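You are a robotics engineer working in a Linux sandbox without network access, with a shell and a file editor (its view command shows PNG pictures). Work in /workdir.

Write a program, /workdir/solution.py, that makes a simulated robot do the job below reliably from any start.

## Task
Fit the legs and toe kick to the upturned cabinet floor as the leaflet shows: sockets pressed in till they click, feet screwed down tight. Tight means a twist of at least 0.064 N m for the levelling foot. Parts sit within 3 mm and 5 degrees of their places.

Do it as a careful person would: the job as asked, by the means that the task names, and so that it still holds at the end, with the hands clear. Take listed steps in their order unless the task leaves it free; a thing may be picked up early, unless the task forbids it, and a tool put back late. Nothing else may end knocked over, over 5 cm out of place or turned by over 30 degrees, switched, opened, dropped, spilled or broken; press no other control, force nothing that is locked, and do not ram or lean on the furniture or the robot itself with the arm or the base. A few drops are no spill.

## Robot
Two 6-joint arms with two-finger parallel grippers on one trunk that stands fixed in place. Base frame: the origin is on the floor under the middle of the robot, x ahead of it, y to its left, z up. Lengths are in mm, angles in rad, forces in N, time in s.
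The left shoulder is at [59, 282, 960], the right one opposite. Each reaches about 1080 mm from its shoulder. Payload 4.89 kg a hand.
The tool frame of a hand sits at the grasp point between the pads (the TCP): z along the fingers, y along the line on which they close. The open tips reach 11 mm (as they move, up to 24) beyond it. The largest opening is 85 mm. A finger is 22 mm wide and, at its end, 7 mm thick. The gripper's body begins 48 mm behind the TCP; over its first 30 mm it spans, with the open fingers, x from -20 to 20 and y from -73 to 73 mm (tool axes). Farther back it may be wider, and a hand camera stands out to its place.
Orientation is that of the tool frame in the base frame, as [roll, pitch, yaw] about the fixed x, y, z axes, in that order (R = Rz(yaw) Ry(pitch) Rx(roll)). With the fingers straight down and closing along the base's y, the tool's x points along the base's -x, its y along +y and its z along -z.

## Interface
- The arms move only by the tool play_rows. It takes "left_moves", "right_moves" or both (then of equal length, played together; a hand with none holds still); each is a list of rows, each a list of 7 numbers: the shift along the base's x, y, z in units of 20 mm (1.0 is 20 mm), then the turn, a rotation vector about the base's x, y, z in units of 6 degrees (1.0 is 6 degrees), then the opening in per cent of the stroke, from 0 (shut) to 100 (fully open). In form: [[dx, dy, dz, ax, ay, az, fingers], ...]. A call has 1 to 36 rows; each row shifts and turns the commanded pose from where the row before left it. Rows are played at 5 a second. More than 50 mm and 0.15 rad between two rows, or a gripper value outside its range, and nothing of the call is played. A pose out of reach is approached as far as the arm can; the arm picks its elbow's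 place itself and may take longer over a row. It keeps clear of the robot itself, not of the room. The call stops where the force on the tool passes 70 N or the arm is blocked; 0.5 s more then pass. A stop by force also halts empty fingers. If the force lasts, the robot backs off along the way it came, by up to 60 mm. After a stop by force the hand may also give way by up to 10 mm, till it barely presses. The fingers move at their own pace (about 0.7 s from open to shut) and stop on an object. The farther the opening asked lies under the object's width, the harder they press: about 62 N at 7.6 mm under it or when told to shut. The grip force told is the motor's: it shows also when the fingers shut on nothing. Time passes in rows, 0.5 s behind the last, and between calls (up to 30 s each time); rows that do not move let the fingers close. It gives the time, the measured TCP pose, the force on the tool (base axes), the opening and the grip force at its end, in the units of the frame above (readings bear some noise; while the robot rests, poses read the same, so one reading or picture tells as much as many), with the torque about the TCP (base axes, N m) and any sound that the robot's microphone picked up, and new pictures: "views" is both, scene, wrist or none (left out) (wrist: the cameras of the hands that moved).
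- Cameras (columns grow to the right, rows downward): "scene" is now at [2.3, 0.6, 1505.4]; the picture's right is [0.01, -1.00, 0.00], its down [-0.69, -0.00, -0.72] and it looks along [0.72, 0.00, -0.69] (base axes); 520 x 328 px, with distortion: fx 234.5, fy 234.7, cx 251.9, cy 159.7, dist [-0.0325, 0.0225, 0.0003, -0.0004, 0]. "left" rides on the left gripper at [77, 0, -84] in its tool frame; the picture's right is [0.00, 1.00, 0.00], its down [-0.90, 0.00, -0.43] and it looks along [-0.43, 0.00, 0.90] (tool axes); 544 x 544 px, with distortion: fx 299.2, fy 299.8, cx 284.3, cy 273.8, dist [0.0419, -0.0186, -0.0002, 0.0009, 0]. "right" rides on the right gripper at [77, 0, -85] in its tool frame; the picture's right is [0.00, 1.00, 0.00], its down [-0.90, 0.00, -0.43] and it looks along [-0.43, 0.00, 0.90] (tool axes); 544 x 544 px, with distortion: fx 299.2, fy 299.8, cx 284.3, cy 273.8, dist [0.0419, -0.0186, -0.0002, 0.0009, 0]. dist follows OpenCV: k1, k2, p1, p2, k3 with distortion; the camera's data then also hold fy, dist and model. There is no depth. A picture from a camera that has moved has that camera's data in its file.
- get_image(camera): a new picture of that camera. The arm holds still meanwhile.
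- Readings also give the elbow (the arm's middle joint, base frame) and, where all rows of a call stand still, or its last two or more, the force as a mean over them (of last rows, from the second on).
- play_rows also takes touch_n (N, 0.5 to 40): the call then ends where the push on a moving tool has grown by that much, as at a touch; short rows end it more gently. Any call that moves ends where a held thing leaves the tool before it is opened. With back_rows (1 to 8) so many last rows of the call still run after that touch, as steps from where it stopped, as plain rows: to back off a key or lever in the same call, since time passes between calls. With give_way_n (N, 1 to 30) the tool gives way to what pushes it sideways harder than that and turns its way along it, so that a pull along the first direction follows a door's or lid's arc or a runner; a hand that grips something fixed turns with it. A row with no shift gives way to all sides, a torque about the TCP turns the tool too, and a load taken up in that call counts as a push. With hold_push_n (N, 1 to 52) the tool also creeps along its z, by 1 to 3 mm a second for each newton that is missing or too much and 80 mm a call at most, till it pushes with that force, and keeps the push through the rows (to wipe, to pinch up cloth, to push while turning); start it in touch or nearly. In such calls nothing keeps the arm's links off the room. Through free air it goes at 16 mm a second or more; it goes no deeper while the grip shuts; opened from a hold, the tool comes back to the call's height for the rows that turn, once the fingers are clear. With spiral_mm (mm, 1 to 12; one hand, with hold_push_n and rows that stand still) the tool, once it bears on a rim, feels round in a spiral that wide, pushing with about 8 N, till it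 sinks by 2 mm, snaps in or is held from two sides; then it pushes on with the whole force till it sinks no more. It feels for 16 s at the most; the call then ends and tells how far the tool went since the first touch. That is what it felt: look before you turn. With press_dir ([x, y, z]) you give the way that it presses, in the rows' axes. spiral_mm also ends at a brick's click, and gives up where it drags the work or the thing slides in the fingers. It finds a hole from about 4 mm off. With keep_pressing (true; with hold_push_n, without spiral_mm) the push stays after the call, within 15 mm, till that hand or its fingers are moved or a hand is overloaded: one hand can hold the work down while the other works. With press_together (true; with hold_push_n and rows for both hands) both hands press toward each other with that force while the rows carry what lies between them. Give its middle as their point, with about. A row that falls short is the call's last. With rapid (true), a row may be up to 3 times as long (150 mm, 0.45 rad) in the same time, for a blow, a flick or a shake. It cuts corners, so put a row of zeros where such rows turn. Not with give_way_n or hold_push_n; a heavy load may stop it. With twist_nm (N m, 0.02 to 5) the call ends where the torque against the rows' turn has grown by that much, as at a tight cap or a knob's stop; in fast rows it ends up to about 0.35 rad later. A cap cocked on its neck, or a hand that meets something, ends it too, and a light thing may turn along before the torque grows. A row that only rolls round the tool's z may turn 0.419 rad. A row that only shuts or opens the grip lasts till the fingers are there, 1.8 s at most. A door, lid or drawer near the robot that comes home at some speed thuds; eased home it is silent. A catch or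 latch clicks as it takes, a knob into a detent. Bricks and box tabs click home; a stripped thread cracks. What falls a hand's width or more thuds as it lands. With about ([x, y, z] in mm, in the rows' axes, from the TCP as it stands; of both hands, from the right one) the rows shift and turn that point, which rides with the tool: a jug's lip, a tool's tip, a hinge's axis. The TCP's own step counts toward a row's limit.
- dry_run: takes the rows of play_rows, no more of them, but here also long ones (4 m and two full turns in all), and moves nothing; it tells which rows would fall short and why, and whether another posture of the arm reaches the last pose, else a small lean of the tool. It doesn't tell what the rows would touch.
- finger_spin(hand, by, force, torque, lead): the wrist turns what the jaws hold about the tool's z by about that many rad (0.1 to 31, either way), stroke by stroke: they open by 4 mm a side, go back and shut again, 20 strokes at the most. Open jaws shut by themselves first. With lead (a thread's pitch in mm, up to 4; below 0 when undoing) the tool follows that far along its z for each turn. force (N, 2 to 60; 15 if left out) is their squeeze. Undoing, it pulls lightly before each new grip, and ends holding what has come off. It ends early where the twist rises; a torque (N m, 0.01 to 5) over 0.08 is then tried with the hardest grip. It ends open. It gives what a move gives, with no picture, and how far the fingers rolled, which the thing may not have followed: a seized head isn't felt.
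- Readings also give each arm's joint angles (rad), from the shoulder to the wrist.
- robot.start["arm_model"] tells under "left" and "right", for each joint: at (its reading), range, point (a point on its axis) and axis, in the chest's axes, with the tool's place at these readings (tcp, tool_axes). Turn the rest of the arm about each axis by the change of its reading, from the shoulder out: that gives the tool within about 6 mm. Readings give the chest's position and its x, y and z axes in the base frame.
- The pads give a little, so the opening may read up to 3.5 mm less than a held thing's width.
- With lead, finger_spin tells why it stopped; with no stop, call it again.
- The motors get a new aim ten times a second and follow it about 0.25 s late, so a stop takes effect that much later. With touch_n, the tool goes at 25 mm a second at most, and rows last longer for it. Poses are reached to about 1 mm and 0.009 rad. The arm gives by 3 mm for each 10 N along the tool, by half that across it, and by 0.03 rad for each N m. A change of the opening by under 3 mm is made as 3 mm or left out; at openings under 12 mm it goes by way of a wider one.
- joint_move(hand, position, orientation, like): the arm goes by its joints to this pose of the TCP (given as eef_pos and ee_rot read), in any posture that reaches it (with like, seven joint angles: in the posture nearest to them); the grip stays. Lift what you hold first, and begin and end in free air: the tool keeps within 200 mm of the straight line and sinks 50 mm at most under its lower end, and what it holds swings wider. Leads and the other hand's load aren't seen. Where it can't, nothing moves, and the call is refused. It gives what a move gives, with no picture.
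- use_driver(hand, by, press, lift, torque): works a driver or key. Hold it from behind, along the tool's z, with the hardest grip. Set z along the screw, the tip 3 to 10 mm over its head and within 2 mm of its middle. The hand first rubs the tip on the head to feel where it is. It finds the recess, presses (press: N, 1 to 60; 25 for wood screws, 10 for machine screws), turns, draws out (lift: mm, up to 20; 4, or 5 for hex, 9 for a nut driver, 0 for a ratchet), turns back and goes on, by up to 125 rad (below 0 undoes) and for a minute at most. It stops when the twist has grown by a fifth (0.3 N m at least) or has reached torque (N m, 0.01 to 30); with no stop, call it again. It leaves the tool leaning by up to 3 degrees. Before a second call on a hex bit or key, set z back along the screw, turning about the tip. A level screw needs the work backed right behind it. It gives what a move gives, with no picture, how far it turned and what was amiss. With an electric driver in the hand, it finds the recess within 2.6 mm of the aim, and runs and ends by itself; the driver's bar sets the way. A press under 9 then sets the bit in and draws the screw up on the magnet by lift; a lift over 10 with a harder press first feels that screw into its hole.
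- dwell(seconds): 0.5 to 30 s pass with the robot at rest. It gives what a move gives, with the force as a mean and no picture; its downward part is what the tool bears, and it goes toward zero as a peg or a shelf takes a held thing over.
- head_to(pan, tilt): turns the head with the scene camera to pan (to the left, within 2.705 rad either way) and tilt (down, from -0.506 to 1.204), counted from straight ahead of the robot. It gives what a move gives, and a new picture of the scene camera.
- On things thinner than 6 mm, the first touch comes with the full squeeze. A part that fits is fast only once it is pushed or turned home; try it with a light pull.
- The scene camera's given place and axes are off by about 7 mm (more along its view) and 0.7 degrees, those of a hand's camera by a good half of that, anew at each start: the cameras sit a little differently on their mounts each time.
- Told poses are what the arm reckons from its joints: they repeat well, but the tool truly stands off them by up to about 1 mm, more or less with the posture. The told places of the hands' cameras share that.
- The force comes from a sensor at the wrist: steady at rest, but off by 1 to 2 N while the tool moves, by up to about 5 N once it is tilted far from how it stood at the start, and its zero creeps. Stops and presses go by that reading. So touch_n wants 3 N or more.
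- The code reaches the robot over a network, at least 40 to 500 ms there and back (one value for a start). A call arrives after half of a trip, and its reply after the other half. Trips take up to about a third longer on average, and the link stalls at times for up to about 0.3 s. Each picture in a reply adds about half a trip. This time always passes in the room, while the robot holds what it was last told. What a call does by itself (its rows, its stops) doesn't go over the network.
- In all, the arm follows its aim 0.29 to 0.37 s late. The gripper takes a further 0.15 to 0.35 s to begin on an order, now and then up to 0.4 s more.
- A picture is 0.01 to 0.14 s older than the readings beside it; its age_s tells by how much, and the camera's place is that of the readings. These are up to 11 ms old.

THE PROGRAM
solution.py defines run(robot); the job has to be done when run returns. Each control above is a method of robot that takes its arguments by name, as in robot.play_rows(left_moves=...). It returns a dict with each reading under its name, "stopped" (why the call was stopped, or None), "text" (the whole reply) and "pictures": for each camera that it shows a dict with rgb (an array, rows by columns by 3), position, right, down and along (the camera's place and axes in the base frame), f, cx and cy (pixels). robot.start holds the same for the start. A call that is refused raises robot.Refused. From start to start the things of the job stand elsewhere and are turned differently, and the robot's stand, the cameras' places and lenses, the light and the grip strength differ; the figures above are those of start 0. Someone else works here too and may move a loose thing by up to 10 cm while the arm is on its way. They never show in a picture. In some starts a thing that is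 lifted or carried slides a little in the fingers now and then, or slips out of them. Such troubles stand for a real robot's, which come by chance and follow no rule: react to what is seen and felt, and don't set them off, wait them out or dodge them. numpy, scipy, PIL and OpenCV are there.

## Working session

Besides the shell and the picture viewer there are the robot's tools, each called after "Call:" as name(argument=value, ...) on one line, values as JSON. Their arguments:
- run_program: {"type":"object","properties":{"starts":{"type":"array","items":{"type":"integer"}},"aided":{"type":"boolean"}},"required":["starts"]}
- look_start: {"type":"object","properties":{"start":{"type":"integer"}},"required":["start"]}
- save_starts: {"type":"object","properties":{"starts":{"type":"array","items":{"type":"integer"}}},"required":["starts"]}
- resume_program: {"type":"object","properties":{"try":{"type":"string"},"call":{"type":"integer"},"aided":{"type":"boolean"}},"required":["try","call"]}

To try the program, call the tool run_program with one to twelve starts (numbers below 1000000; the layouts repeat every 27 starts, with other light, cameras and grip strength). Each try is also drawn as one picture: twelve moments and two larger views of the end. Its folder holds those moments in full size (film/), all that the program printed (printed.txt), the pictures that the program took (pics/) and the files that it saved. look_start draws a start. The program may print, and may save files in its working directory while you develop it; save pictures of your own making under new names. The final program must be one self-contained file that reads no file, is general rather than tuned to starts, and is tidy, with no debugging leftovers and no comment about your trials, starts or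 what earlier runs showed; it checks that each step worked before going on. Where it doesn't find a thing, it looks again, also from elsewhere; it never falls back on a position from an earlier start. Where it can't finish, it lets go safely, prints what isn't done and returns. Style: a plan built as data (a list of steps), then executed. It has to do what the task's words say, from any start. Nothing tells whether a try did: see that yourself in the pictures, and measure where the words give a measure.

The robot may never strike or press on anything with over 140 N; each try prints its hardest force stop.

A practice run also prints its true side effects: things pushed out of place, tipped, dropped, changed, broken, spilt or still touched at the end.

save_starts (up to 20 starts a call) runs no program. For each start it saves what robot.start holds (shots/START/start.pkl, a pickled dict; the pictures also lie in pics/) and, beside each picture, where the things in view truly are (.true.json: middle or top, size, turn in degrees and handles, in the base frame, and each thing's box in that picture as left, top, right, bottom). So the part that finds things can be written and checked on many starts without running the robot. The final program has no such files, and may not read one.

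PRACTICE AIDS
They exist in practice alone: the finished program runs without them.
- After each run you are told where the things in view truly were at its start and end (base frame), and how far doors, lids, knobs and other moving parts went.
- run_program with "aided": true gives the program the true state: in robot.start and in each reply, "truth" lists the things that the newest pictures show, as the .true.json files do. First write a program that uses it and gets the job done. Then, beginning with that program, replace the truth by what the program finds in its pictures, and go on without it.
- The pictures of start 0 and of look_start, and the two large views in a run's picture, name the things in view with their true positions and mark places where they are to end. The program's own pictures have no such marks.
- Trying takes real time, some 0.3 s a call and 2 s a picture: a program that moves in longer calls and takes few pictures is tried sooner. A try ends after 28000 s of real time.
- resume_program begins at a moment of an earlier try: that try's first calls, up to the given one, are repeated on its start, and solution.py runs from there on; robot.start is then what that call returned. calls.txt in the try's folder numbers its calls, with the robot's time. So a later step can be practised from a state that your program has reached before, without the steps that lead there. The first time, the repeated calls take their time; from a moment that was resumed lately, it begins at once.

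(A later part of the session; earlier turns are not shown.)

```bash
cd /workdir && sed -n 420,470p src/50_job.py; cat src/40_plan.py
```

```text
            self.follow_panel(self.left)
            self.behold(self.left, board, [3, 5, 0.5, 0.5 * DEG, 0.5 * DEG, 3 * DEG])
            error = place_of(bench.local(board.pose) - seat_of(BOARD, place)) * [0.5, 1, 0]
            if length(error) < allowed:
                return
            self.nudge(self.left, board, shift(-bench.panel.pose[:3, :3] @ error))
        raise Setback('the toe kick is not flush with the panel')


@dataclass(frozen=True)
class Step:
    name: str
    action: object
    arguments: tuple = ()


FAR_FROM_LEFT_FIRST = ('rear right', 'rear left', 'front right', 'front left')
FAR_FROM_RIGHT_FIRST = ('rear left', 'rear right', 'front left', 'front right')
FRONT = ('front right', 'front left')
PLAN = [
    Step('find the panel with the right camera', Job.find_panel, ('right',)),
    Step('look over the right side', Job.look_over_side, ('right',)),
    Step('find the panel with the left camera', Job.find_panel, ('left',)),
    Step('look over the left side', Job.look_over_side, ('left',)),
    Step('list the parts', Job.list_parts),
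    *(Step(f'press in the {place} socket', Job.fit, (SOCKET, place)) for place in FAR_FROM_LEFT_FIRST),
    *(Step(f'put in the {place} leg', Job.fit, (LEG, place)) for place in FAR_FROM_RIGHT_FIRST),
    *(Step(f'slide on the {place} clip', Job.fit, (CLIP, place)) for place in FRONT),
    *(Step(f'set on the {place} foot', Job.fit, (FOOT, place)) for place in FAR_FROM_RIGHT_FIRST),
    *(Step(f'screw down the {place} foot', Job.tighten, (place,)) for place in sorted(STATIONS, key=lambda place: 'left' in place)),
    *(Step(f'straighten the {place} clip', Job.straighten, (place,)) for place in FRONT),
    Step('slide the toe kick down on the tongues', Job.fit, (BOARD, 'front')),
    Step('centre the toe kick', Job.centre, ('front',)),
]


def run(robot):
    job = Job(robot)
    undone = list(itertools.dropwhile(job.carry_out, PLAN))
    job.withdraw()
    for step in undone:
        print(f'Not done: {step.name}.')
# ---------------------------------------------------------------- grips

PLAY = 12.0         # how much wider than a part the fingers open
SQUEEZE = 9.0       # how far under its width they are told to close
STANDOFF = 70.0     # how far back along the fingers the hand stands before and after a grip


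@dataclass
class Hold:
    """Two opposite faces by which a part can be gripped, in the part's frame."""
    width: float
    point: tuple            # midway between the faces
    depth: float            # how far the finger tips pass that point
    floor: float            # the tips stay above this
    azimuths: range         # of the closing line, in degrees from y
    leans: range            # of the fingers about that line, in degrees from straight down
    cost: float = 0.0

    def tool(self, azimuth, lean):
        x, y, z = self.point
        z = max(z, self.floor + self.depth * math.cos(lean) + 11 * abs(math.sin(lean)))
        return shift([x, y, z]) @ turn(Z, azimuth) @ turn(Y, lean) @ frame(DOWN) @ shift((self.depth - finger_tip(self.width)) * Z)


ALL_ROUND, ENDWAYS, SIDEWAYS = range(0, 360, 20), range(90, 360, 180), range(0, 360, 180)
FROM_ABOVE, FROM_BELOW = range(-120, 121, 10), range(120, 241, 10)
HOLDS = {
    SOCKET: [Hold(36, (0, 0, 17), 10, 7.5, range(0, 360, 60), FROM_ABOVE),
             Hold(41.6, (0, 0, 17), 10, 7.5, range(30, 360, 60), FROM_ABOVE, 0.8),
             Hold(48, (0, 0, 2.5), 8, -99, ENDWAYS, FROM_BELOW), Hold(60, (0, 0, 2.5), 8, -99, SIDEWAYS, FROM_BELOW)],
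    LEG: [Hold(32, (0, 0, 46), 8, 25, ALL_ROUND, FROM_ABOVE),
          Hold(32, (0, 0, 28), 6, -99, SIDEWAYS, range(80, 281, 10), 0.3),
          Hold(25.5, (0, 0, 7), 5, -99, SIDEWAYS, range(80, 281, 10), 2.0)],
    CLIP: [Hold(42, (0, 0, 7), 5, 2.8, range(0, 360, 15), FROM_ABOVE),
           Hold(42, (0, 0, 7), 5, -99, range(0, 360, 15), FROM_BELOW),
           Hold(56.4, (-7.1, 0, 7), 5, 2.8, ENDWAYS, FROM_ABOVE, 1.0),
           Hold(22.2, (-33, 0, 15), 6, 4, SIDEWAYS, FROM_ABOVE, 1.5)],
    FOOT: [Hold(49.5, (0, 0, 32), 10, 8, ALL_ROUND, FROM_ABOVE), Hold(38, (0, 0, 13), 8, -99, ALL_ROUND, FROM_BELOW)],
    BOARD: [Hold(16, (0, 0, 80), 17, 0, ENDWAYS, range(-40, 41, 10))],
}
TILTS_AT_REST = {SOCKET: (0, 98, -98), LEG: (0, -90), CLIP: (0, -90), FOOT: (0, -77), BOARD: (0,)}
ROUND_GRIPPED = (LEG, FOOT)


def gaps(points, radii, things, most=30.0):
    """Distance of each ball from the nearest of some things, up to a most; below zero where they meet."""
    shape, radii = points.shape[:-1], np.broadcast_to(radii, points.shape[:-1]).ravel()
    points, nearest = points.reshape(-1, 3), np.full(radii.shape, most)
    for thing in things:
        local, blocks = carried(inverse(thing.pose), points), np.array(thing.kind.blocks)
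        low, high = (blocks[:, :3] - blocks[:, 3:6]).min(0), (blocks[:, :3] + blocks[:, 3:6]).max(0)
        index = np.flatnonzero(np.maximum(low - local, local - high).max(1, initial=-np.inf) < radii + most)
        for *shape_, corner in blocks if len(index) else ():
            out = abs(local[index] - shape_[:3]) - shape_[3:]
            side = out[:, :2] + corner
            side = np.hypot(*np.maximum(side, 0).T) + np.minimum(np.maximum(*side.T), 0) - corner
            gap = np.hypot(np.maximum(side, 0), np.maximum(out[:, 2], 0)) + np.minimum(np.maximum(side, out[:, 2]), 0)
            nearest[index] = np.minimum(nearest[index], gap - radii[index])
    return nearest.reshape(shape)


def clearance(arm, tools, width, things, held=None):
    """How near the hand, the wrist and a held part come to some things at each tool pose."""
    balls, joints = hand_balls(round(min(width, OPEN))), arm.posture(tools).joints
    if held:
        balls = np.vstack([balls, np.pad(carried(held.pose, held.kind.cloud), ((0, 0), (0, 1)))])
    points = np.concatenate([carried(tools, balls[:, :3]), joints], -2)
    return gaps(points, np.r_[balls[:, 3], np.full(joints.shape[-2], 60)], things).min(-1)


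def backed(tool, by=STANDOFF):
    return tool @ shift(-by * Z)


@lru_cache(maxsize=None)
def grips_of(kind):
    """Tool poses in a part's frame, widths and costs of all the ways to grip it."""
    found = []
    for hold in HOLDS[kind]:
        tools = np.array([hold.tool(azimuth * DEG, lean * DEG) for azimuth in hold.azimuths for lean in hold.leans])
        room = np.inf
        for extra, back in ((5, 0), (PLAY, 0), (PLAY, 12), (PLAY, 25)):
            balls = hand_balls(round(hold.width + extra))
            room = np.minimum(room, gaps(carried(backed(tools, back), balls[:, :3]), balls[:, 3], [Thing(kind, np.eye(4))]).min(1))
        found += [(tool, hold.width, hold.cost) for tool in tools[room > 0]]
    return tuple(map(np.array, zip(*found)))


def gripping_frame(part):
    """A part's pose; for one that is round to the fingers and lies tilted, spun so that its y is level."""
    if part.kind in ROUND_GRIPPED and abs(part.pose[2, 2]) < 0.995:
        return part.pose @ turn(Z, math.atan2(part.pose[2, 1], part.pose[2, 0]))
    return part.pose


def stance(arm, tools, widths, things, rise=35.0):
    """The cost of gripping or letting go at each tool pose, with room to come in and to lift; inf if there is none."""
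    posture, lean = arm.posture(tools), angle_between(axis_of(tools), -Z)
    cost = ((lean / (30 * DEG)) ** 2 + 15 / np.maximum(posture.spare, 1)
            + 0.6 * (posture.roll / (150 * DEG)) ** 2 + 0.3 * (posture.bend / (40 * DEG)) ** 2)
    possible = (posture.possible() & (lean < 64 * DEG)
                & arm.posture(shift(rise * Z) @ tools).possible() & arm.posture(backed(tools)).possible())
    cost[~possible] = np.inf
    for width, (extra, back) in itertools.product(np.unique(widths), ((PLAY, 0), (0, 0), (PLAY, 20), (PLAY, 45), (PLAY, STANDOFF))):
        index = np.isfinite(cost) & (widths == width)
        room = clearance(arm, backed(tools[index], back), width + extra, things)
        cost[index] += np.where(room > 1, 1.5 / np.maximum(room, 1), np.inf)
    return cost


# ---------------------------------------------------------------- what is where

@dataclass(frozen=True)
class Seat:
    """Where and how a kind of part goes in, over its station on the panel."""
    height: float           # of the part's origin when it is in
    entry: float            # how much higher it starts to go in
    rim: float              # height of the opening that takes it
    entered: float = 3.0    # it is home when it bears no more than this too high; a socket has to snap
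    pushes: tuple = (10,)   # the forces that help it in, one after the other
    support: Kind = None    # the part that has this opening


SEATS = {SOCKET: Seat(0, 17, 0, pushes=(22, 42, 52)),
         LEG: Seat(10.5, 27, 30, 4, support=SOCKET),
         CLIP: Seat(30, 73, 95, 4, support=LEG),
         FOOT: Seat(89, 15, 95, support=LEG),
         BOARD: Seat(0.5, 84, 64, pushes=(6,))}
PLACES = {**STATIONS, 'front': (-64, 0)}
SPARE_SPOTS = [(-90, 0), (-95, 80), (-95, -80), (30, 0)]
THREAD = 6 * math.pi            # the turn that screws a foot down
LEAD = 3 / (2 * math.pi)        # how far it sinks for each radian


class Bench:
    """The things on the table. A part that is in a hand is not among them."""

    def __init__(self):
        self.panel = None
        self.fixtures = []
        self.loose = []
        self.fitted = {}        # (kind, place): thing
        self.unexplained = []   # points where something lies that was not recognised

    def things(self, *but):
        return [thing for thing in (self.panel, *self.fixtures, *self.loose, *self.fitted.values()) if thing and thing not in but]

    def greys(self):
        return [thing for thing in self.things() if thing.kind not in (PANEL, TABLE)]

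    def local(self, pose):
        return inverse(self.panel.pose) @ pose

    def on_panel(self, part):
        return (abs(self.local(shift(part.middle))[:2, 3]) < (150, 165)).all()

    def move_panel(self, pose):
        move = pose @ inverse(self.panel.pose)
        for thing in (self.panel, *self.fitted.values()):
            thing.pose = move @ thing.pose

    def track(self, views, held=()):
        """Follows the panel, which is loose on its mat, and what is fitted to it; tells whether the pictures agree."""
        self.move_panel(shift([*self.panel.pose[:2, 3], PANEL_TOP]) @ turn(Z, yaw_of(self.panel.pose)))
        sockets, others = [thing for thing in self.fitted.values() if thing.kind is SOCKET], [*self.things(), *held]
        self.move_panel(fitted(self.panel, views, [4, 4, 0.5, 0.1 * DEG, 0.1 * DEG, 2 * DEG], others,
                               (10, 7, 4, 2.5, 1.5), riders=sockets))
        merit, edges = agreement(self.panel, views, others)
        return merit > THERE or edges < 25

    def take_stock(self, views, low, high):
        """Brings the loose parts up to date with some pictures, and looks for more in a region."""
        for part in list(self.loose):
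            if seen := best_views(views, part.middle, self.things(part)):
                again = settled(part.kind, part.pose, seen, self.things(part), rough=())
                if again.merit < SURE or length(again.middle - part.middle) > 8:
                    self.loose.remove(part)
        if not any(thing.kind is BOARD for thing in self.things()):
            board = spot_board(views, low, high, self.greys())
            self.loose += [board] * int(board.merit > SURE)
        for lump in grey_lumps(views, [*low[:2], TABLE_TOP + 3], [*high[:2], TABLE_TOP + 120], self.greys()):
            lump = lump[grey_votes(views, lump, self.greys()) >= 2]
            if len(lump) > 250 and lump[:, 2].min() < PANEL_TOP + 25:
                part = identify(lump, (SOCKET, LEG, CLIP, FOOT), views, self.things())
                if part and part.merit > SURE:
                    self.loose.append(part)
                else:
                    self.unexplained.append(lump.mean(0))

    def rests(self, kind, but=None):
        """Poses in the panel's frame in which a part can be put down there for the time being."""
        others = [thing for thing in self.things(but) if thing.kind not in (PANEL, TABLE)]
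        spots = np.c_[SPARE_SPOTS, np.full(len(SPARE_SPOTS), 15)]
        spot = spots[gaps(carried(self.panel.pose, spots), 0, others, 70.0).argmax()]
        poses = []
        for tilt, yaw in itertools.product(TILTS_AT_REST[kind], range(0, 360, 30)):
            pose = turn(Z, yaw * DEG) @ turn(Y, tilt * DEG) @ shift(-kind.middle)
            pose = shift([*spot[:2], -carried(pose, kind.corners)[:, 2].min()]) @ pose
            if gaps(carried(self.panel.pose @ pose, kind.cloud), 0, others).min() > 8:
                poses.append(pose)
        return np.reshape(poses, (-1, 4, 4))


def seat_of(kind, place):
    return shift([*PLACES[place], SEATS[kind].height])


# ---------------------------------------------------------------- planning

REGRIP_COST = 3.0
MARGIN = 18.0


@dataclass
class Transfer:
    """One carry of a part: to its seat, or to a rest from which it can be gripped better."""
    cost: float
    arm: Arm
    part: Thing
    tool: np.ndarray
    width: float
    rest: np.ndarray = None


def plan_transfer(arms, bench, parts, seat):
    """The first carry on the cheapest way to bring one of some parts to a seat."""
    kind = parts[0].kind
    grips, widths, grip_costs = grips_of(kind)
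    others = bench.things(*parts) if len(parts) == 1 else bench.things()

    def costs(arm, poses, things, **options):
        return stance(arm, poses[..., None, :, :] @ grips, widths, things, **options)

    def first_carry(onward, rests=None):
        transfers = []
        for (arm, part), start in starts.items():
            totals = start + onward[arm]
            rest, grip = np.unravel_index(totals.argmin(), totals.shape)
            transfers.append(Transfer(totals.min(), arm, part, gripping_frame(part) @ grips[grip], widths[grip],
                                      None if rests is None else rests[rest]))
        return min(transfers, key=lambda transfer: transfer.cost)

    starts = {(arm, part): costs(arm, gripping_frame(part), bench.things(part)) + grip_costs + 6 * max(0.65 - part.merit, 0)
              for arm in arms for part in parts}
    goals = twins(kind, bench.panel.pose @ seat)[:, None] @ turn(Z, np.array([-25, 0, 25] if kind is LEG else [0]) * DEG)
    ends = {arm: costs(arm, goals, others, rise=SEATS[kind].entry).mean(1).min(0, keepdims=True) for arm in arms}
    direct, rests = first_carry(ends), bench.rests(kind, parts[0])
    if direct.cost < REGRIP_COST + 3 or not len(rests):
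        return direct
    stops = {arm: costs(arm, bench.panel.pose @ rests, others) for arm in arms}
    onward = ends
    for _ in range(3):
        remaining = np.min([(stops[arm] + grip_costs + onward[arm]).min(1) for arm in arms], 0)
        by_rest = {arm: stops[arm] + REGRIP_COST + remaining[:, None] for arm in arms}
        onward = {arm: np.minimum(ends[arm], by_rest[arm].min(0)) for arm in arms}
    return min(direct, first_carry(by_rest, rests), key=lambda transfer: transfer.cost)


def route(arm, goal, width, bench):
    """The shortest of some ways to a pose that keeps clear of everything."""
    def over(pose, level, back):
        return shift(max(level - pose[2, 3], 0) * Z + back * unit((arm.base - place_of(pose)) * [1, 1, 0])) @ pose

    things, ends = bench.things(), np.array([arm.pose, goal])
    needed = min(MARGIN, clearance(arm, ends, width, things, arm.held).min() - 1.5)
    line = np.linspace(*place_of(ends)[:, :2], 12)
    tops = [carried(part.pose, part.kind.corners)[:, 2].max() for part in bench.loose
            if part.kind is not BOARD and length(line - part.middle[:2]).min() < 150]
    below = carried(arm.held.pose, arm.held.kind.corners) if arm.held else np.array([24 * Z])
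    cruise = max(tops, default=0) + 12 + (ends[:, 2, 3] - carried(ends, below)[..., 2].min(1)).max()
    ways = [[goal]] if length(line[0] - line[-1]) < 110 or cruise < ends[:, 2, 3].min() else []
    ways += [[over(arm.pose, level, first), over(goal, level, second), goal]
             for level in np.arange(max(cruise, ends[:, 2, 3].min()), 1100, 25)
             for first, second in ((0, 0), (0, 60), (60, 0), (60, 60), (140, 140))]
    for stops in ways:
        probe = arm.through(stops, step=14)
        if arm.posture(probe).possible(spare=4).all() and clearance(arm, probe, width, things, arm.held).min() > needed:
            return arm.through(stops)
    raise Setback(f'the {arm.name} hand has no clear way')


def vantage(arm, tool, point, bench, but=None):
    """A pose near a tool pose from which the camera sees a point past the fingers and what they hold."""
    offsets = np.array(list(itertools.product((-60, -30, 0, 30, 60), (-60, -30, 0, 30, 60), (15, 45, 80))))
    poses, things = shift(offsets) @ tool, bench.things(but)
    usable = arm.posture(poses).possible() & (clearance(arm, poses, arm.width, bench.things(), arm.held) > 12)
    if not usable.any():
        raise Setback(f'the {arm.name} hand has no room to look')
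    merits = []
    for pose, offset in zip(poses[usable], offsets[usable]):
        view = arm.view.imagined(pose)
        steepness = unit(view.eye - point)[2]
        merits.append(view.sight(point, things + ([arm.load(pose)] if arm.held else [])) * steepness - length(offset) / 2000)
    return poses[usable][np.argmax(merits)]


@dataclass
class Strokes:
    """A way to turn a foot: the tool swings about the foot's axis, clockwise from the first angle to the last."""
    arm: Arm
    grip: np.ndarray        # the tool's pose from the foot's origin at angle 0
    first: float
    last: float
    entry: float            # the angle at which the hand comes and leaves
    step: float             # the most that a row may turn


def plan_strokes(arms, foot, things):
    """The strokes with which a foot is screwed down soonest."""
    hold, angles = HOLDS[FOOT][0], np.arange(0, 720, 5) * DEG
    plans = []
    for arm, lean in itertools.product(arms, np.arange(-35, 36, 5) * DEG):
        grip = hold.tool(0, lean)
        tools = shift(place_of(foot.pose)) @ turn(Z, angles) @ grip
        free = (arm.posture(tools).possible(spare=15, roll=ROLL_LIMIT - 8 * DEG)
                & (clearance(arm, tools, hold.width + PLAY + 4, things) > 6))
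        entries = stance(arm, tools, np.full(len(tools), hold.width), things, 0)
        step = ROLL_STEP if lean == 0 else TURN_STEP
        for run, in ndimage.find_objects(ndimage.label(free)[0]):
            span, entry = np.ptp(angles[run]), np.argmin(entries[run] - 0.5 * angles[run])
            if span > 0.5 and np.isfinite(entries[run][entry]):
                strokes = Strokes(arm, grip, angles[run][-1], angles[run][0], angles[run][entry], step)
                plans.append((0.4 / step + 3 / span + 2 * abs(lean) + length(foot.middle - arm.base) / 1000, strokes))
    if not plans:
        raise Setback('no hand has room to turn the foot')
    return min(plans, key=lambda plan: plan[0])[1]
```

```bash
cd /workdir && cat src/20_vision.py src/25_search.py
```

```text
# ---------------------------------------------------------------- pictures

INDEPENDENT = 30    # the edge points of a thing in one picture err together, and count as no more than so many


class View:
    """A picture of a hand's camera."""

    def __init__(self, picture, arm):
        self.picture, self.arm = picture, arm
        axes = np.array([picture['right'], picture['down'], picture['along']]).T
        self.told = frame(Rotation.from_matrix(axes).as_matrix(), picture['position'])
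        self.gripper = Thing(gripper(round(arm.width)), arm.pose)
        self.image = cv2.GaussianBlur(picture['rgb'].astype(np.float32), (0, 0), 0.7)
        self.mounted(arm.mount)

    def mounted(self, mount):
        self.pose = self.told @ mount
        self.eye = place_of(self.pose)
        return self

    def imagined(self, tool):
        """The same camera with the tool at another pose."""
        view = copy.copy(self)
        view.told = tool @ inverse(self.gripper.pose) @ self.told
        view.gripper = Thing(gripper(round(self.arm.width)), tool)
        return view.mounted(self.arm.mount)

    def pixels(self, points):
        local = (points - self.eye) @ self.pose[:3, :3]
        x, y = np.moveaxis(np.clip(local[..., :2] / np.maximum(local[..., 2:], 1), -1.5, 1.5), -1, 0)
        lens, r2 = self.picture, x * x + y * y
        k1, k2, p1, p2 = lens['dist'][:4]
        gain = 1 + k1 * r2 + k2 * r2 * r2
        return np.stack([lens['f'] * (x * gain + 2 * p1 * x * y + p2 * (r2 + 2 * x * x)) + lens['cx'],
                         lens['fy'] * (y * gain + p1 * (r2 + 2 * y * y) + 2 * p2 * x * y) + lens['cy']], -1)

    def frames(self, pixels, margin=4):
        return ((pixels > margin) & (pixels < np.array(self.image.shape[1::-1]) - 1 - margin)).all(-1)

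    @cached_property
    def warmth(self):
        """High for wood, low for the grey, black and white parts."""
        return cv2.GaussianBlur(np.log((self.image[..., 0] + 8) / (self.image[..., 2] + 8)), (0, 0), 0.8)

    @cached_property
    def grey(self):
        return self.warmth < self.arm.wood - 0.25

    @cached_property
    def cutout(self):
        """The grey things alone, without the edges inside them or those of the wood."""
        return (100 * np.clip((self.arm.wood - 0.15 - self.warmth) / 0.2, 0, 1)).astype(np.float32)

    def lookup(self, image, points, outside=False):
        pixels = self.pixels(points)
        framed = self.frames(pixels)
        column, row = np.where(framed[:, None], pixels + 0.5, 0).astype(int).T
        return np.where(framed, image[row, column], outside)

    def sample(self, image, pixels, how=cv2.INTER_LINEAR):
        return cv2.remap(image, pixels.astype(np.float32), None, how)

    def silhouette(self, things, grow=0):
        mask = np.zeros(self.image.shape[:2], np.uint8)
        for thing in things:
            for solid in thing.kind.solids:
                corners = self.pixels(carried(thing.pose, solid.reshape(-1, 3)))
                cv2.fillConvexPoly(mask, cv2.convexHull(corners.round().astype(np.int32)), 1)
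        return cv2.dilate(mask, np.ones((2 * grow + 1,) * 2, np.uint8)) > 0

    def shows(self, points, others):
        """Which points lie in the picture and behind none of some things."""
        free, rays = self.frames(self.pixels(points)), unit(points - self.eye)
        for other in (self.gripper, *others):
            index = np.flatnonzero(free & (length(np.cross(rays, other.middle - self.eye)) < other.kind.size))
            if len(index):
                local = carried(inverse(other.pose), np.vstack([self.eye, points[index]]))
                free[index] = ~other.kind.mesh.hides(local[0], local[1:])
        return free

    def shown(self, thing, others=()):
        """Points, directions and weights of those edges of a thing that this picture can show."""
        points, tangents, weights = thing.kind.mesh.shown(carried(inverse(thing.pose), self.eye[None])[0])
        points, tangents = carried(thing.pose, points), tangents @ thing.pose[:3, :3].T
        free = self.shows(points, [other for other in others if other is not thing])
        return points[free], tangents[free], weights[free]

    def sight(self, point, others):
        """How well this view shows the surroundings of a point; 0 if they are mostly hidden."""
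        share = self.shows(point + np.vstack([circle(25, -8, count=10), circle(20, 15, count=6)]), others).mean()
        return (share > 0.5) * share ** 3 * 200 / length(point - self.eye)

    def edges(self, points, tangents, reach, rough=False):
        """Searches across each predicted edge: pixels, normals, offsets of the edges found, their strengths."""
        pixels = self.pixels(points)
        along = unit(self.pixels(points + 0.1 * tangents) - pixels)
        normals = along[:, ::-1] * [-1, 1]
        steps = np.arange(-reach - 1, reach + 1.01, 0.5)
        lines = pixels[:, None] + steps[:, None] * normals[:, None]
        image, how = (self.cutout, cv2.INTER_LINEAR) if rough else (self.image, cv2.INTER_CUBIC)
        profile = np.atleast_3d(sum(self.sample(image, lines + aside * along[:, None], how) for aside in (-1.5, 0, 1.5)) / 3)
        slope = length(profile[:, 2:] - profile[:, :-2])
        before, here, after, steps = slope[:, :-2], slope[:, 1:-1], slope[:, 2:], steps[2:-2]
        merit = ((here >= before) & (here > after)) * np.sqrt(here) * np.exp(-0.5 * (steps / (0.6 * reach)) ** 2)
        best = np.arange(len(points)), merit.argmax(1)
        curve = np.minimum(before[best] - 2 * here[best] + after[best], -1e-6)
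        found = merit[best] > 0
        offsets = np.where(found, steps[best[1]] + 0.25 * (before[best] - after[best]) / curve, 0)
        return pixels, normals, offsets, found * np.clip((here[best] - 2) / 8, 0, 1)

    def leverage(self, points, normals):
        """How far each point's pixel moves along its normal when the point moves by 1 mm."""
        local = (points - self.eye) @ self.pose[:3, :3]
        inward = -(normals * local[:, :2]).sum(1) / local[:, 2]
        return np.c_[normals, inward] @ self.pose[:3, :3].T * self.picture['f'] / local[:, 2:]

    def plan(self, image, grid):
        """An image of this view laid over a grid of points, and where it shows them."""
        pixels = self.pixels(grid)
        blind = self.sample(self.silhouette([self.gripper], 6).astype(np.uint8), pixels, cv2.INTER_NEAREST)
        return self.sample(image, pixels), self.frames(pixels) & (blind == 0)


def fitted(thing, views, slack, others=(), reaches=(5, 3, 2, 1.5, 1.5), axes=np.eye(3), rough=False, riders=()):
    """The pose at which the edges of a thing, and of the riders fixed to it, match the pictures.

    slack tells how far it may be off, along and about the given axes, through its middle. Blur makes a thing
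    look a little smaller or larger, so its apparent size is fitted too and says little about its distance.
    """
    group = [Thing(member.kind, member.pose) for member in (thing, *riders)]
    others = [other for other in others if other not in (thing, *riders)] + group
    stiffness, moved = np.diag(1 / np.square([*slack, 0.5 / thing.kind.size])), np.zeros(7)
    for reach in reaches:
        middle = group[0].middle
        levers, offsets, strengths = [np.zeros((0, 7))], [np.zeros(0)], [np.zeros(0)]
        for view, member in itertools.product(views, group):
            points, tangents, weights = view.shown(member, others)
            if len(points):
                _, normals, offset, strength = view.edges(points, tangents, reach, rough)
                lever = view.leverage(points, normals)
                levers.append(np.c_[lever @ axes, np.cross(points - middle, lever) @ axes, ((points - middle) * lever).sum(1)])
                offsets.append(offset)
                strength = strength * (weights == 1 if rough else weights)
                strengths.append(strength * min(1, INDEPENDENT / (strength.sum() + 1)))
        levers, offsets, strengths = map(np.concatenate, (levers, offsets, strengths))
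        step = np.zeros(7)
        for scale in (reach, reach / 2, reach / 4, reach / 4):
            weighted = levers.T * strengths / (1 + ((offsets - levers @ step) / scale) ** 2)
            step = np.linalg.solve(weighted @ levers + stiffness, weighted @ offsets - stiffness @ moved)
        moved[:6] += step[:6]
        for member in group:
            member.pose = shift(axes @ step[:3]) @ turn(axes @ step[3:6], about=middle) @ member.pose
    return group[0].pose


def agreement(thing, views, others=()):
    """The share of a thing's predicted edges that the pictures bear out, and how many there are."""
    borne = total = 0.0
    for view in views:
        points, tangents, weights = view.shown(thing, others)
        if len(points):
            _, _, offsets, strengths = view.edges(points, tangents, 2)
            borne += weights @ (np.minimum(2 * strengths, 1) * np.exp(-0.5 * (offsets / 0.9) ** 2))
            total += weights.sum()
    return borne / (total + 8), total


def level_grid(low, high, z):
    return np.stack(np.meshgrid(np.arange(low[0], high[0], 2.0), np.arange(low[1], high[1], 2.0), [z], indexing='ij'), -1)[:, :, 0]


def best_match(plan, grid, pattern, yaws):
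    """The pose at which a pattern, a function of x and y in its own frame, matches a plan best."""
    cells = level_grid((-250, -250), (251, 251), 0)
    trials = []
    for yaw in yaws:
        match = cv2.filter2D(plan.astype(np.float32), -1, pattern((cells @ turn(Z, yaw)[:3, :3])[..., :2]).astype(np.float32),
                             borderType=cv2.BORDER_CONSTANT)
        trials.append((match.max(), yaw, np.unravel_index(match.argmax(), match.shape)))
    _, yaw, cell = max(trials)
    return shift(grid[cell]) @ turn(Z, yaw)


def spot_panel(views):
    """Rough pose of the panel: a bright board with its pattern of dark holes."""
    def detail(image):
        return np.clip(cv2.GaussianBlur(image, (0, 0), 1) - cv2.GaussianBlur(image, (0, 0), 3), -0.04, 0.04)

    def pattern(cells):
        holes = np.min([length(cells - hole) for hole in PEG_HOLES], axis=0) < 5
        return detail(0.4 * (abs(cells) < (135, 150)).all(-1) - holes)

    grid, seen = level_grid((450, -450), (1150, 450), PANEL_TOP), 0
    for view in views:
        brightness, known = view.plan(np.log(view.image.sum(2) + 30), grid)
        seen += detail(brightness) * ndimage.binary_erosion(known, iterations=4)
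    return best_match(seen, grid, pattern, np.arange(-36, 36.1, 1.5) * DEG)


def calibrated(views, panel):
    """How the camera sits on its mount and where the panel lies, from pictures of the panel."""
    def poses(values):
        return shift(values[:3]) @ turn(values[3:6]), shift([*values[6:8], 0]) @ panel @ turn(Z, values[8])

    def errors(values):
        mount, pose = poses(values)
        misses = [strengths * ((view.mounted(mount).pixels(carried(pose, points)) - found) * normals).sum(1)
                  for view, points, found, normals, strengths in matches]
        return np.concatenate([*misses, values[:6] / np.repeat([4, 0.5 * DEG], 3)])

    values = np.zeros(9)
    for reach in (12, 10, 6, 4, 2, 2):
        mount, pose = poses(values)
        matches = []
        for view in views:
            points, tangents, _ = view.mounted(mount).shown(Thing(PANEL, pose))
            pixels, normals, offsets, strengths = view.edges(points, tangents, reach)
            matches.append((view, carried(inverse(pose), points), pixels + offsets[:, None] * normals, normals, strengths))
        values = least_squares(errors, values, loss='cauchy', f_scale=reach / 5, x_scale='jac', max_nfev=15).x
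    errors(values)
    return poses(values)


# ---------------------------------------------------------------- finding things

FREE = np.repeat([6.0, 12 * DEG], 3)
STANDING = np.array([6, 6, 0.3, 0.05 * DEG, 0.05 * DEG, 5 * DEG])
CELL = 3.0
SURE = 0.52     # the share of its edges that a thing has to show to be recognised
THERE = 0.42    # and to count as still being there


def wood_level(views, panel):
    return np.median(np.concatenate([view.warmth[view.silhouette([panel]) & ~view.silhouette([view.gripper], 4)]
                                     for view in views]))


def grey_votes(views, points, known):
    """In how many views each point looks grey with no known thing to account for it; 0 if any shows wood."""
    index, votes = np.arange(len(points)), np.zeros(len(points), int)
    for view in views:
        blind = view.silhouette([view.gripper, *known], 3)
        grey = ndimage.binary_fill_holes(view.grey & ~blind)
        verdict = view.lookup(np.where(blind, 0, 2 * grey.astype(int) - 1), points[index], 0)
        votes[index] = (votes[index] + verdict) * (verdict >= 0)
        index = index[verdict >= 0]
    return votes


def grey_lumps(views, low, high, known):
    """Clusters of such points in a region, the surest first."""
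    ticks = [np.arange(a, b, CELL) for a, b in zip(low, high)]
    points = np.stack(np.meshgrid(*ticks, indexing='ij'), -1).reshape(-1, 3)
    votes = grey_votes(views, points, known)
    solid = ndimage.binary_opening(votes.reshape([len(tick) for tick in ticks]) >= 2, np.ones((2, 2, 1)))
    labels = ndimage.label(solid, np.ones((3, 3, 3)))[0].ravel()
    sizes = np.bincount(labels, (labels > 0) * votes)
    return [points[labels == label] for label in np.argsort(-sizes) if sizes[label] > 300]


@lru_cache(maxsize=None)
def attitudes(kind):
    """Orientations that cover all the ways a part can lie."""
    rank = np.arange(200)
    height, around = 1 - 2 * rank / rank[-1], rank * math.pi * (3 - math.sqrt(5))
    tilts = turn(np.c_[np.cos(around), np.sin(around), 0 * rank], np.arccos(height))
    spins = np.arange(0, 360 / kind.symmetry, 15) if kind.symmetry in (1, 2) else np.zeros(1)
    return (tilts[:, None] @ turn(Z, spins * DEG)).reshape(-1, 4, 4)


def outline_matches(kind, lump, views, count):
    """The poses, with their errors, in which a part best fills the outlines of a lump."""
    ring = circle(1, 0, count=14)
    normals = [carried(swing(Z, unit(lump.mean(0) - view.eye)), ring) for view in views]
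    bounds = np.concatenate([(lump[view.lookup(view.grey, lump)] @ some.T).max(0, initial=-1e4) for view, some in zip(views, normals)])
    normals = np.vstack(normals)
    poses = attitudes(kind).copy()
    corners = np.unique(kind.corners.round(2), axis=0).astype(np.float32)
    extents = (np.r_[normals, [-Z]] @ poses[:, :3, :3]).astype(np.float32).reshape(-1, 3)
    extents = np.concatenate([(part @ corners.T).max(1) for part in np.array_split(extents, 20)]).reshape(len(poses), -1)
    wanted = bounds - extents[:, :-1]
    poses[:, :3, 3] = wanted @ np.linalg.pinv(normals).T
    lowest = poses[:, 2, 3] - extents[:, -1]
    errors = abs(wanted - place_of(poses) @ normals.T).mean(1) + 0.2 * np.maximum(TABLE_TOP - lowest, 0)
    errors += 0.6 * np.minimum(angle_between(axis_of(poses), Z) / (40 * DEG), 1)
    order = np.argsort(errors)
    matches = []
    for index in np.r_[order[poses[order, 2, 2] > 0.999][:1], order[:150]]:
        if len(matches) < count and not any(alike(kind, poses[index], pose, 20 * DEG) for _, pose in matches):
            matches.append((errors[index], poses[index]))
    return matches


def twins(kind, pose, count=None):
    """The poses in which a thing looks the same, or so many spins of it."""
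    count = count or kind.symmetry or 12
    return pose @ turn(Z, np.arange(count) * 2 * math.pi / count)


def alike(kind, a, b, within):
    return length(turn_between(twins(kind, a), b)).min() < within


def best_views(views, point, others, count=3):
    """A few views that show a point's surroundings well, and from different sides."""
    merits = {view: merit for view in views if (merit := view.sight(point, others))}
    chosen = []
    while merits and len(chosen) < count:
        chosen.append(max(merits, key=merits.get))
        del merits[chosen[-1]]
        for view in merits:
            merits[view] *= min(1.0, 0.2 + angle_between(view.eye - point, chosen[-1].eye - point) / (40 * DEG))
    return chosen


def settled(kind, pose, views, others, slack=FREE, axes=np.eye(3), rough=(9, 6, 4), fine=(4, 3, 2, 1.5)):
    """A roughly placed thing fitted to the pictures: first by its outline against the wood, then by all its edges."""
    thing = Thing(kind, pose)
    thing.pose = fitted(thing, views, slack, others, rough, axes, rough=True)
    thing.pose = fitted(thing, views, slack, others, fine, axes)
    thing.merit = agreement(thing, views, others)[0]
    return thing


def likeliest(things):
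    """The best of some fits; where the pictures leave it open, a part stands on its base."""
    return max(things, key=lambda thing: thing.merit + 0.06 * (thing.pose[2, 2] > 0.99))


def polished(thing, views, others):
    """A part fitted anew, also from the poses that are easily mistaken for its own."""
    kind, pose = thing.kind, thing.pose
    upright = shift(thing.middle) @ swing(axis_of(pose), Z) @ shift(-thing.middle) @ pose
    best = likeliest(settled(kind, guess, views, others) for guess in (pose, pose @ turn(X, math.pi, kind.middle), upright))
    spins = {SOCKET: (90,), LEG: (20, 40), CLIP: (-30, 30)}.get(kind, ())
    return likeliest([best, *(settled(kind, best.pose @ turn(Z, spin * DEG), views, others) for spin in spins)])


def identify(lump, kinds, views, others):
    """The part that explains a lump best, if the views show it at all."""
    views = best_views(views, lump.mean(0), others, 4)
    if len(views) < 2:
        return None
    matches = [(error, kind, pose) for kind in kinds for error, pose in outline_matches(kind, lump, views, 6)]
    matches.sort(key=lambda match: match[0])
    return polished(likeliest(settled(kind, pose, views, others) for _, kind, pose in matches[:12]), views, others)


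def gauged(load, view, others):
    """A held part fitted to a picture. It can slide and turn between the pads, but is believed to only on good evidence."""
    closing, grasp = view.gripper.pose[:3, 1], place_of(view.gripper.pose)
    across = unit(np.cross(closing, axis_of(load.pose)))
    axes = np.c_[across, closing, np.cross(across, closing)]
    spin = 0.4 if load.kind is BOARD else 8

    def best_of(poses, slide, tilt):
        slack = [slide / 2, 1, slide, 0.5 * DEG, tilt * DEG, spin * DEG]
        return max((settled(load.kind, pose, [view], others, slack, axes, (), (6, 4, 3, 2, 1.5)) for pose in poses),
                   key=lambda thing: thing.merit)

    def moved(slides, tilts):
        return [shift(axes @ [x, 0, z]) @ turn(closing, tilt * DEG, grasp) @ load.pose for x, z in slides for tilt in tilts]

    def spins(pose):
        return pose @ turn(Z, np.arange(-30, 30, 10) * DEG) if load.kind is LEG else [pose]

    slides = [(0, z) for z in (0, -3, -6, -10, 3)] + [(x, 0) for x in (-3, 3, -7, 7) if load.kind is not BOARD]
    fits = [best_of([load.pose], 1, 0.4), best_of(moved(slides, [0]), 3, 0.4)]
    if fits[-1].merit < 0.7:
        fits.append(best_of(moved(slides[:3], (-25, -16, -8, -3, 3, 8, 16, 25)), 3, 4))
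    fits = [best_of(spins(fit.pose), 0.5, 0.3) for fit in fits]
    return fits[np.argmax([fit.merit - 0.04 * rank for rank, fit in enumerate(fits)])]


def spot_board(views, low, high, others):
    """The toe kick, standing on its long edge: its top shows as a long grey strip."""
    def pattern(cells):
        return 1.5 * (abs(cells) < (8, 150)).all(-1) - 0.5 * (abs(cells) < (20, 165)).all(-1)

    grid = level_grid(low, high, MAT_TOP + 101)
    seen = np.minimum(grey_votes(views, grid.reshape(-1, 3), others), 2).reshape(grid.shape[:2])
    foot = shift(-101 * Z) @ best_match(seen, grid, pattern, np.arange(0, 180, 2) * DEG)
    guesses = [fitted(Thing(BOARD, foot @ turn(Z, facing)), views, STANDING, others, (10, 8, 5, 3)) for facing in (0, math.pi)]
    return likeliest(settled(BOARD, guess, views, others, rough=()) for guess in guesses)


def spot_leaflet(views, panel):
    """The leaflet on its slanting stand behind the panel: its lower edge shows as a long grey bar."""
    def pattern(cells):
        return 2.0 * (abs(cells - (12, 0)) < (12, 210)).all(-1) - (abs(cells - (4, 0)) < (20, 250)).all(-1)

    grid = level_grid(place_of(panel) + (140, -400, 0), place_of(panel) + (300, 400, 0), TABLE_TOP + 5)
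    greys, known = np.array([view.plan(view.grey.astype(np.float32), grid) for view in views]).swapaxes(0, 1)
    edge = best_match(((2 * greys - 1) * known).sum(0) / (known.sum(0) + 1), grid, pattern, [yaw_of(panel)])
    leaflet = Thing(LEAFLET, edge @ turn(Y, 30 * DEG))
    return Thing(LEAFLET, fitted(leaflet, views, [3, 8, 0.5, 0.1 * DEG, 0.3 * DEG, 0.3 * DEG], (), (10, 8, 5, 3)))
```

```bash
cd /workdir && cat dev/trace.py dev/rec.py dev/ed.py dev/replay.py dev/sb.sh dev/tq3.py; ls runs | tail -30
```

```text
import time as _time, traceback as _tb
_STATE = {'n': 0, 'clock': 0.0, 'truth': None}


def _log(*a):
    with open('trace.txt', 'a') as f:
        print('[%d %.0f]' % (_STATE['n'], _STATE['clock']), *a, file=f)


def _d(T):
    return '(%.1f %.1f %.1f y%.1f t%.1f)' % (*T[:3, 3], yaw_of(T) / DEG, angle_between(T[:3, 2], Z) / DEG)


def _m(a, b):
    return '%s %s' % (np.round(place_of(b - a), 1), np.round(turn_between(a, b) / DEG, 1))


def _wrap(owner, name, before=None, after=None):
    old = getattr(owner, name) if owner else globals()[name]

    def new(*a, **k):
        note = before(*a, **k) if before else None
        try:
            out = old(*a, **k)
        except Exception as e:
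            if not hasattr(e, '_told'):
                e._told = True
                _log('  !!', name, type(e).__name__, e, '' if isinstance(e, Setback) else _tb.format_exc())
            raise
        if after:
            after(note, out, *a, **k)
        return out
    setattr(owner, name, new) if owner else globals().__setitem__(name, new)


_lean = lambda T: angle_between(axis_of(T), -Z) / DEG
np.set_printoptions(suppress=True, precision=2, linewidth=200)


def _stepped(n, o, s, step):
    if step.name.startswith('find'):
        _log('  panel', _d(s.bench.panel.pose), 'mount', _m(np.eye(4), getattr(s, step.arguments[0]).mount))
    if step.name.startswith('list'):
        _log('  loose', *['\n      %s %s %.2f' % (t.kind.name, _d(t.pose), t.merit) for t in s.bench.loose], 'unexpl', np.round(s.bench.unexplained).tolist())


_wrap(Job, 'carry_out', lambda s, step: _log('==', step.name), _stepped)


def _recovering(s, e):
    _log('  RECOVER', e)
    _STATE['setbacks'] = _STATE.get('setbacks', 0) + 1
    if _STATE['setbacks'] > 7:
        raise _Abort


class _Abort(Exception):
    pass


_wrap(Job, 'recover', _recovering)
_run0 = run


def run(robot):
    try:
        _run0(robot)
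    except _Abort:
        print('aborted')


_wrap(Job, 'look_around', lambda s, p: _log('  look_around', np.round(p)),
      lambda n, o, s, p: _log('  loose', *['%s %s %.2f;' % (t.kind.name, _d(t.pose), t.merit) for t in s.bench.loose if length(t.middle - p) < 200], 'unexpl', np.round(s.bench.unexplained).tolist()))
_wrap(Job, 'pick_up', lambda s, t: _log('  pick', t.arm.name, t.part.kind.name, _d(t.part.pose), 'lean %.0f w %.1f cost %.1f' % (_lean(t.tool), t.width, t.cost), '' if t.rest is None else 'REST ' + _d(t.rest)),
      lambda n, o, s, t: _log('  lifted w %.1f' % t.arm.width))
_wrap(Job, 'behold', lambda s, arm, part, *a: part.pose.copy(),
      lambda n, o, s, arm, part, *a: _log('  behold', part.kind.name, _m(n, part.pose), 'merit %.2f' % agreement(part, [arm.view], s.bench.things(part))[0], 'local', _d(s.bench.local(part.pose))))
_wrap(Job, 'gauge', lambda s, arm: arm.load().pose,
      lambda n, o, s, arm: _log('  gauge', _m(n, arm.load().pose), 'merit %.2f' % agreement(arm.load(), [arm.view], s.bench.things())[0]))
_wrap(Bench, 'track', lambda b, *a: b.panel.pose.copy(), lambda n, o, b, v, others=(): _log('  track', _m(n, b.panel.pose), 'merit %.2f n %d' % agreement(b.panel, v, [*b.things(), *others])))
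_wrap(Job, 'line_up', None, lambda n, o, s, arm, *a: _log('  lined up lean %.0f' % _lean(o), 'part', _d(s.bench.local(arm.load(o).pose))))
_wrap(Job, 'lower', lambda s, arm, *a, **k: arm.force.copy(), lambda n, o, s, arm, *a, **k: _log('  lower short %.1f' % o, 'F', arm.force - n, arm.stopped[:20], arm.heard))
_wrap(Job, 'insert', None, lambda n, o, s, arm, kind, tool, se: _log('  insert', o, _m(tool, arm.pose)))
_wrap(Job, 'accept', None, lambda n, o, s, kind, place: o and _log('  accepted'))
_wrap(None, 'plan_strokes', None, lambda n, o, *a: _log('  strokes', o.arm.name, 'lean %.0f span %.1f entry %.1f' % (_lean(o.grip), o.first - o.last, o.entry - o.last)))


def _played(n, o, arm, path=(), opening=None, rest=0, look=False, **options):
    if set(options) - {'touch_n'} or (not o and 'touch_n' not in options):
        _log('    play', len(path), options, 'z %.1f' % arm.pose[2, 3], 'F', arm.force, 'Tz %.2f' % arm.torque[2], 'w %.1f' % arm.width, arm.stopped[:60], arm.heard)


_wrap(Arm, 'play', None, _played)

_print = print


def print(*a, **k):
    if 'file' in k or not (str(a[0]).startswith('Not done') and _STATE.setdefault('told', a[0]) != a[0]):
        _print(*a, **k)


def _case(what, job, arm, thing, extra=None):
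    import pickle
    with open('cases.pkl', 'ab') as f:
        pickle.dump(dict(what=what, n=_STATE['n'], side=arm.name, mount=arm.mount, wood=arm.wood, kind=thing.kind.name, pose=thing.pose.copy(), extra=extra,
                         panel=job.bench.panel.pose.copy(), fitted=[(k.name, p, t.pose.copy()) for (k, p), t in job.bench.fitted.items()],
                         others=[(t.kind.name, t.pose.copy()) for t in job.bench.things(thing)]), f)


_wrap(Job, 'gauge', lambda s, arm: _case('gauge', s, arm, arm.load()))
_wrap(Job, 'behold', lambda s, arm, part, *a: _case('behold', s, arm, part, a))
_wrap(Job, 'pick_up', lambda s, t: _case('pick', s, t.arm, t.part, (t.tool, t.width)))
_wrap(Job, 'nudge', lambda s, arm, part, move: _log('  nudge', _m(part.pose, move @ part.pose)))


import pickle as _pickle


class _Recorder:
    def __init__(self, robot):
        self._robot, self.Refused, self.start = robot, robot.Refused, robot.start
        self._save('start', {}, robot.start)

    def _save(self, name, asked, reply):
        reply = dict(reply)
        reply['pictures'] = {k: {**v, 'rgb': cv2.imencode('.png', v['rgb'])[1]} for k, v in (reply.get('pictures') or {}).items()}
        if '_STATE' in globals():
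            _STATE.update(n=_STATE['n'] + (name != 'start'), clock=reply.get('clock', 0))
        with open('log.pkl', 'ab') as f:
            _pickle.dump((name, asked, reply), f)

    def __getattr__(self, name):
        def call(**asked):
            reply = getattr(self._robot, name)(**asked)
            self._save(name, asked, reply)
            return reply
        return call


_run = run


def run(robot):
    _run(_Recorder(robot))
def sub(f,a,b,n=1):
    f='/workdir/src/'+f if '/' not in f else f
    s=open(f).read(); assert s.count(a)>=1,(f,a); assert n==0 or s.count(a)==n,(f,a,s.count(a)); open(f,'w').write(s.replace(a,b))
def redef(f,name,text,indent='    '):
    """replace a def/class (by name) with text"""
    import re
    f='/workdir/src/'+f; s=open(f).read()
    m=re.search(r'^%s(def|class) %s\b.*?(?=^\n*%s(?:def |class |@|# ---)|^\n*(?:[^ \n])|\Z)'%(indent,name,indent),s[0:],re.S|re.M) if False else None
    lines=s.split('\n'); i=[k for k,l in enumerate(lines) if re.match(r'%s(def|class) %s\b'%(indent,name),l)]; assert len(i)==1,(name,i); i=i[0]
    j=i+1
    while j<len(lines) and (not lines[j].strip() or lines[j].startswith(indent+' ')): j+=1
    while not lines[j-1].strip(): j-=1
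    lines[i:j]=text.strip('\n').split('\n') if text.strip() else []
    open(f,'w').write('\n'.join(lines))
# replay a recorded run through the current src (checks for python errors as long as the calls match)
import sys,os,tempfile
exec(open('/workdir/dev/lib.py').read())
L=load(sys.argv[1]); os.chdir(tempfile.mkdtemp())
exec(open('/workdir/dev/trace.py').read())
class End(BaseException): pass
class Rob:
    class Refused(Exception): pass
    start=L[0][2]; i=0
    def play_rows(s,**a):
        s.i+=1
        if s.i>=len(L) or s.i>int(sys.argv[2]): raise End
        _STATE['n']=s.i; _STATE['clock']=L[s.i][2]['clock']
        k=[k for k in a if 'moves' in k][0]; b=L[s.i][1]
        if set(a)!=set(b) or abs(np.sum(a[k],0)-np.sum(b[k],0))[:3].max()>0.3: _log('DIVERGED',{x:y for x,y in a.items() if x!=k},np.sum(a[k],0),{x:y for x,y in b.items() if 'moves' not in x}); raise End
        return L[s.i][2]
try: run(Rob())
except End: pass
print(open('trace.txt').read())
import shutil
if len(sys.argv)>3: shutil.copy('cases.pkl',f'/workdir/runs/{sys.argv[1]}/cases.pkl')
#!/bin/bash
for d in $(ls -d /workdir/runs/$1_start* | sort -t t -k3 -n); do echo -n "${d##*start}: $(cat $d/printed.txt | tr '\n' ' ')"; awk '/==/{st=$0; sub(/.*== /,"",st)} /RECOVER/{r=$0; sub(/.*RECOVER /,"",r); printf "%s {%s: %s}  ", $1, st, r} /nudge/{printf "%s N(%s) ",$1,substr(st,1,6)} /insert False/{printf "%s insF(%s) ",$1,st} /force on the tool/{printf "%s FORCE(%s) ",$1,st} /REST/{printf "R "} END{print ""}' $d/trace.txt; done
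exec(open('/workdir/dev/lib.py').read())
for d in sorted(sum((glob.glob(f'/workdir/runs/{n}_start*') for n in sys.argv[1:]),[])):
    out=[];tot=0;prev=None;ramp=None;last=None;where=None;mx=0
    with open(d+'/log.pkl','rb') as f:
        while True:
            try: n,a,r=pickle.load(f)
            except EOFError: break
            s='left' if 'left_moves' in a else 'right'
            R=Rotation.from_euler('xyz',r[s+'_ee_rot']).as_matrix()
            if 'twist_nm' in a:
                p=np.array(r[s+'_eef_pos'])
                if where is not None and length((p-where)[:2])>50: out.append(last); tot=0; ramp=None; mx=0
                where=p
                R0=Rotation.from_euler('xyz',prev[s+'_ee_rot']).as_matrix(); by=-np.sum(a[s+'_moves'],0)[5]*6*DEG
                tot+=by/2+wrapped(-yaw_of(frame(R@R0.T))-by/2)
                T=np.array(r[s+'_torque'])@R[:,2]/R[2,2]
                if a['twist_nm']>.1 and T>0.085 and ramp is None: ramp=tot
                if tot<17.5: mx=max(mx,T)
                last='l%2.0f %.2f>%.2f %.2f (%.2f)'%(math.degrees(math.acos(min(1,-R[2,2]))),ramp or 0,tot,T,mx)
            prev=r
    print(d[-11:].ljust(11),*out,last,sep=' | ')
012_start0
012_start14
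012_start2
012_start5
012_start7
012_start8
013_start1
013_start10
013_start11
013_start13
013_start15
013_start17
013_start21
013_start24
013_start26
013_start3
013_start4
013_start9
014_start27
014_start29
014_start32
014_start33
014_start39
014_start43
014_start45
014_start46
014_start47
014_start49
014_start50
014_start52
```

```bash
cd /workdir && for d in runs/014_start*; do echo "$d: $(sed -n '/== centre/,$p' $d/trace.txt | grep -E 'behold|nudge' | sed 's/.*local//' | tr '\n' ' ')"; done; ls runs/014_start27; cat dev/tz.py
```

```text
runs/014_start27:  (-63.4 2.1 0.6 y0.1 t0.0) [313 1012]   nudge [-0.3 -2.1 -0. ] [0. 0. 0.]  (-63.6 2.3 0.6 y0.0 t0.0)  (-63.1 1.9 0.7 y0.0 t0.0)  (-63.5 0.1 0.7 y-0.3 t0.0) 
runs/014_start29:  (-63.2 1.9 0.5 y0.1 t0.0) [329 1071]   nudge [-0.4 -1.9 -0. ] [0. 0. 0.]  (-63.4 1.7 0.6 y0.0 t0.0)  (-62.2 1.1 0.7 y0.1 t0.0)  (-64.1 -0.1 0.7 y0.0 t0.0) 
runs/014_start32:  (-62.6 0.2 0.6 y-0.2 t0.0) 
runs/014_start33:  (-64.6 0.4 0.6 y0.1 t0.0) 
runs/014_start39:  (-63.6 0.3 0.6 y0.0 t0.0) 
runs/014_start43:  (-63.3 -1.0 0.6 y0.3 t0.0) [335 1128]   nudge [-0.3  1.  -0. ] [0. 0. 0.]  (-63.3 -0.8 0.6 y0.2 t0.0)  (-62.9 -1.1 0.7 y0.2 t0.0)  (-63.0 -0.2 0.8 y0.2 t0.0) 
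runs/014_start45:  (-64.2 -0.2 0.5 y0.1 t0.0) 
runs/014_start46:  (-63.2 2.2 0.6 y-0.2 t0.0) [313 926]   nudge [-0.4 -2.2 -0. ] [0. 0. 0.]  (-63.4 2.4 0.6 y-0.2 t0.0)  (-62.4 2.1 0.7 y-0.2 t0.0)  (-63.6 0.5 0.7 y-0.1 t0.0) 
runs/014_start47:  (-62.6 -0.6 0.6 y0.4 t0.0) 
runs/014_start49:  (-63.8 0.4 0.6 y-0.1 t0.0) 
runs/014_start50:  (-64.0 2.0 0.6 y0.1 t0.0) [315 947]   nudge [-0. -2.  0.] [0. 0. 0.]  (-64.1 2.1 0.6 y0.2 t0.0)  (-63.4 2.4 0.7 y0.1 t0.0)  (-64.4 0.5 0.7 y-0.1 t0.0) 
runs/014_start52:  (-64.1 0.0 0.5 y0.5 t0.0) 
calls.txt
cases.pkl
film
film.png
log.pkl
pics
printed.txt
solution.py
trace.txt
exec(open('/workdir/dev/lib.py').read())
import collections
for d in sorted(glob.glob(f'/workdir/runs/{sys.argv[1]}_start*'),key=lambda d:int(d.split('start')[1])):
    out=[];heard=collections.Counter();last=None;mx=0
    with open(d+'/log.pkl','rb') as f:
        while True:
            try: n,a,r=pickle.load(f)
            except EOFError: break
            if r.get('heard'): heard[r['heard']]+=1
            s='left' if 'left_moves' in a else 'right'
            if a.get('twist_nm')==0.3: last=(r[s+'_torque'][2],bool(r['stopped']))
            elif last and 'twist_nm' not in a: out.append('%.2f%s'%(last[0],'*'*last[1])); last=None
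    print(d.split('start')[1],out,dict(heard))
```

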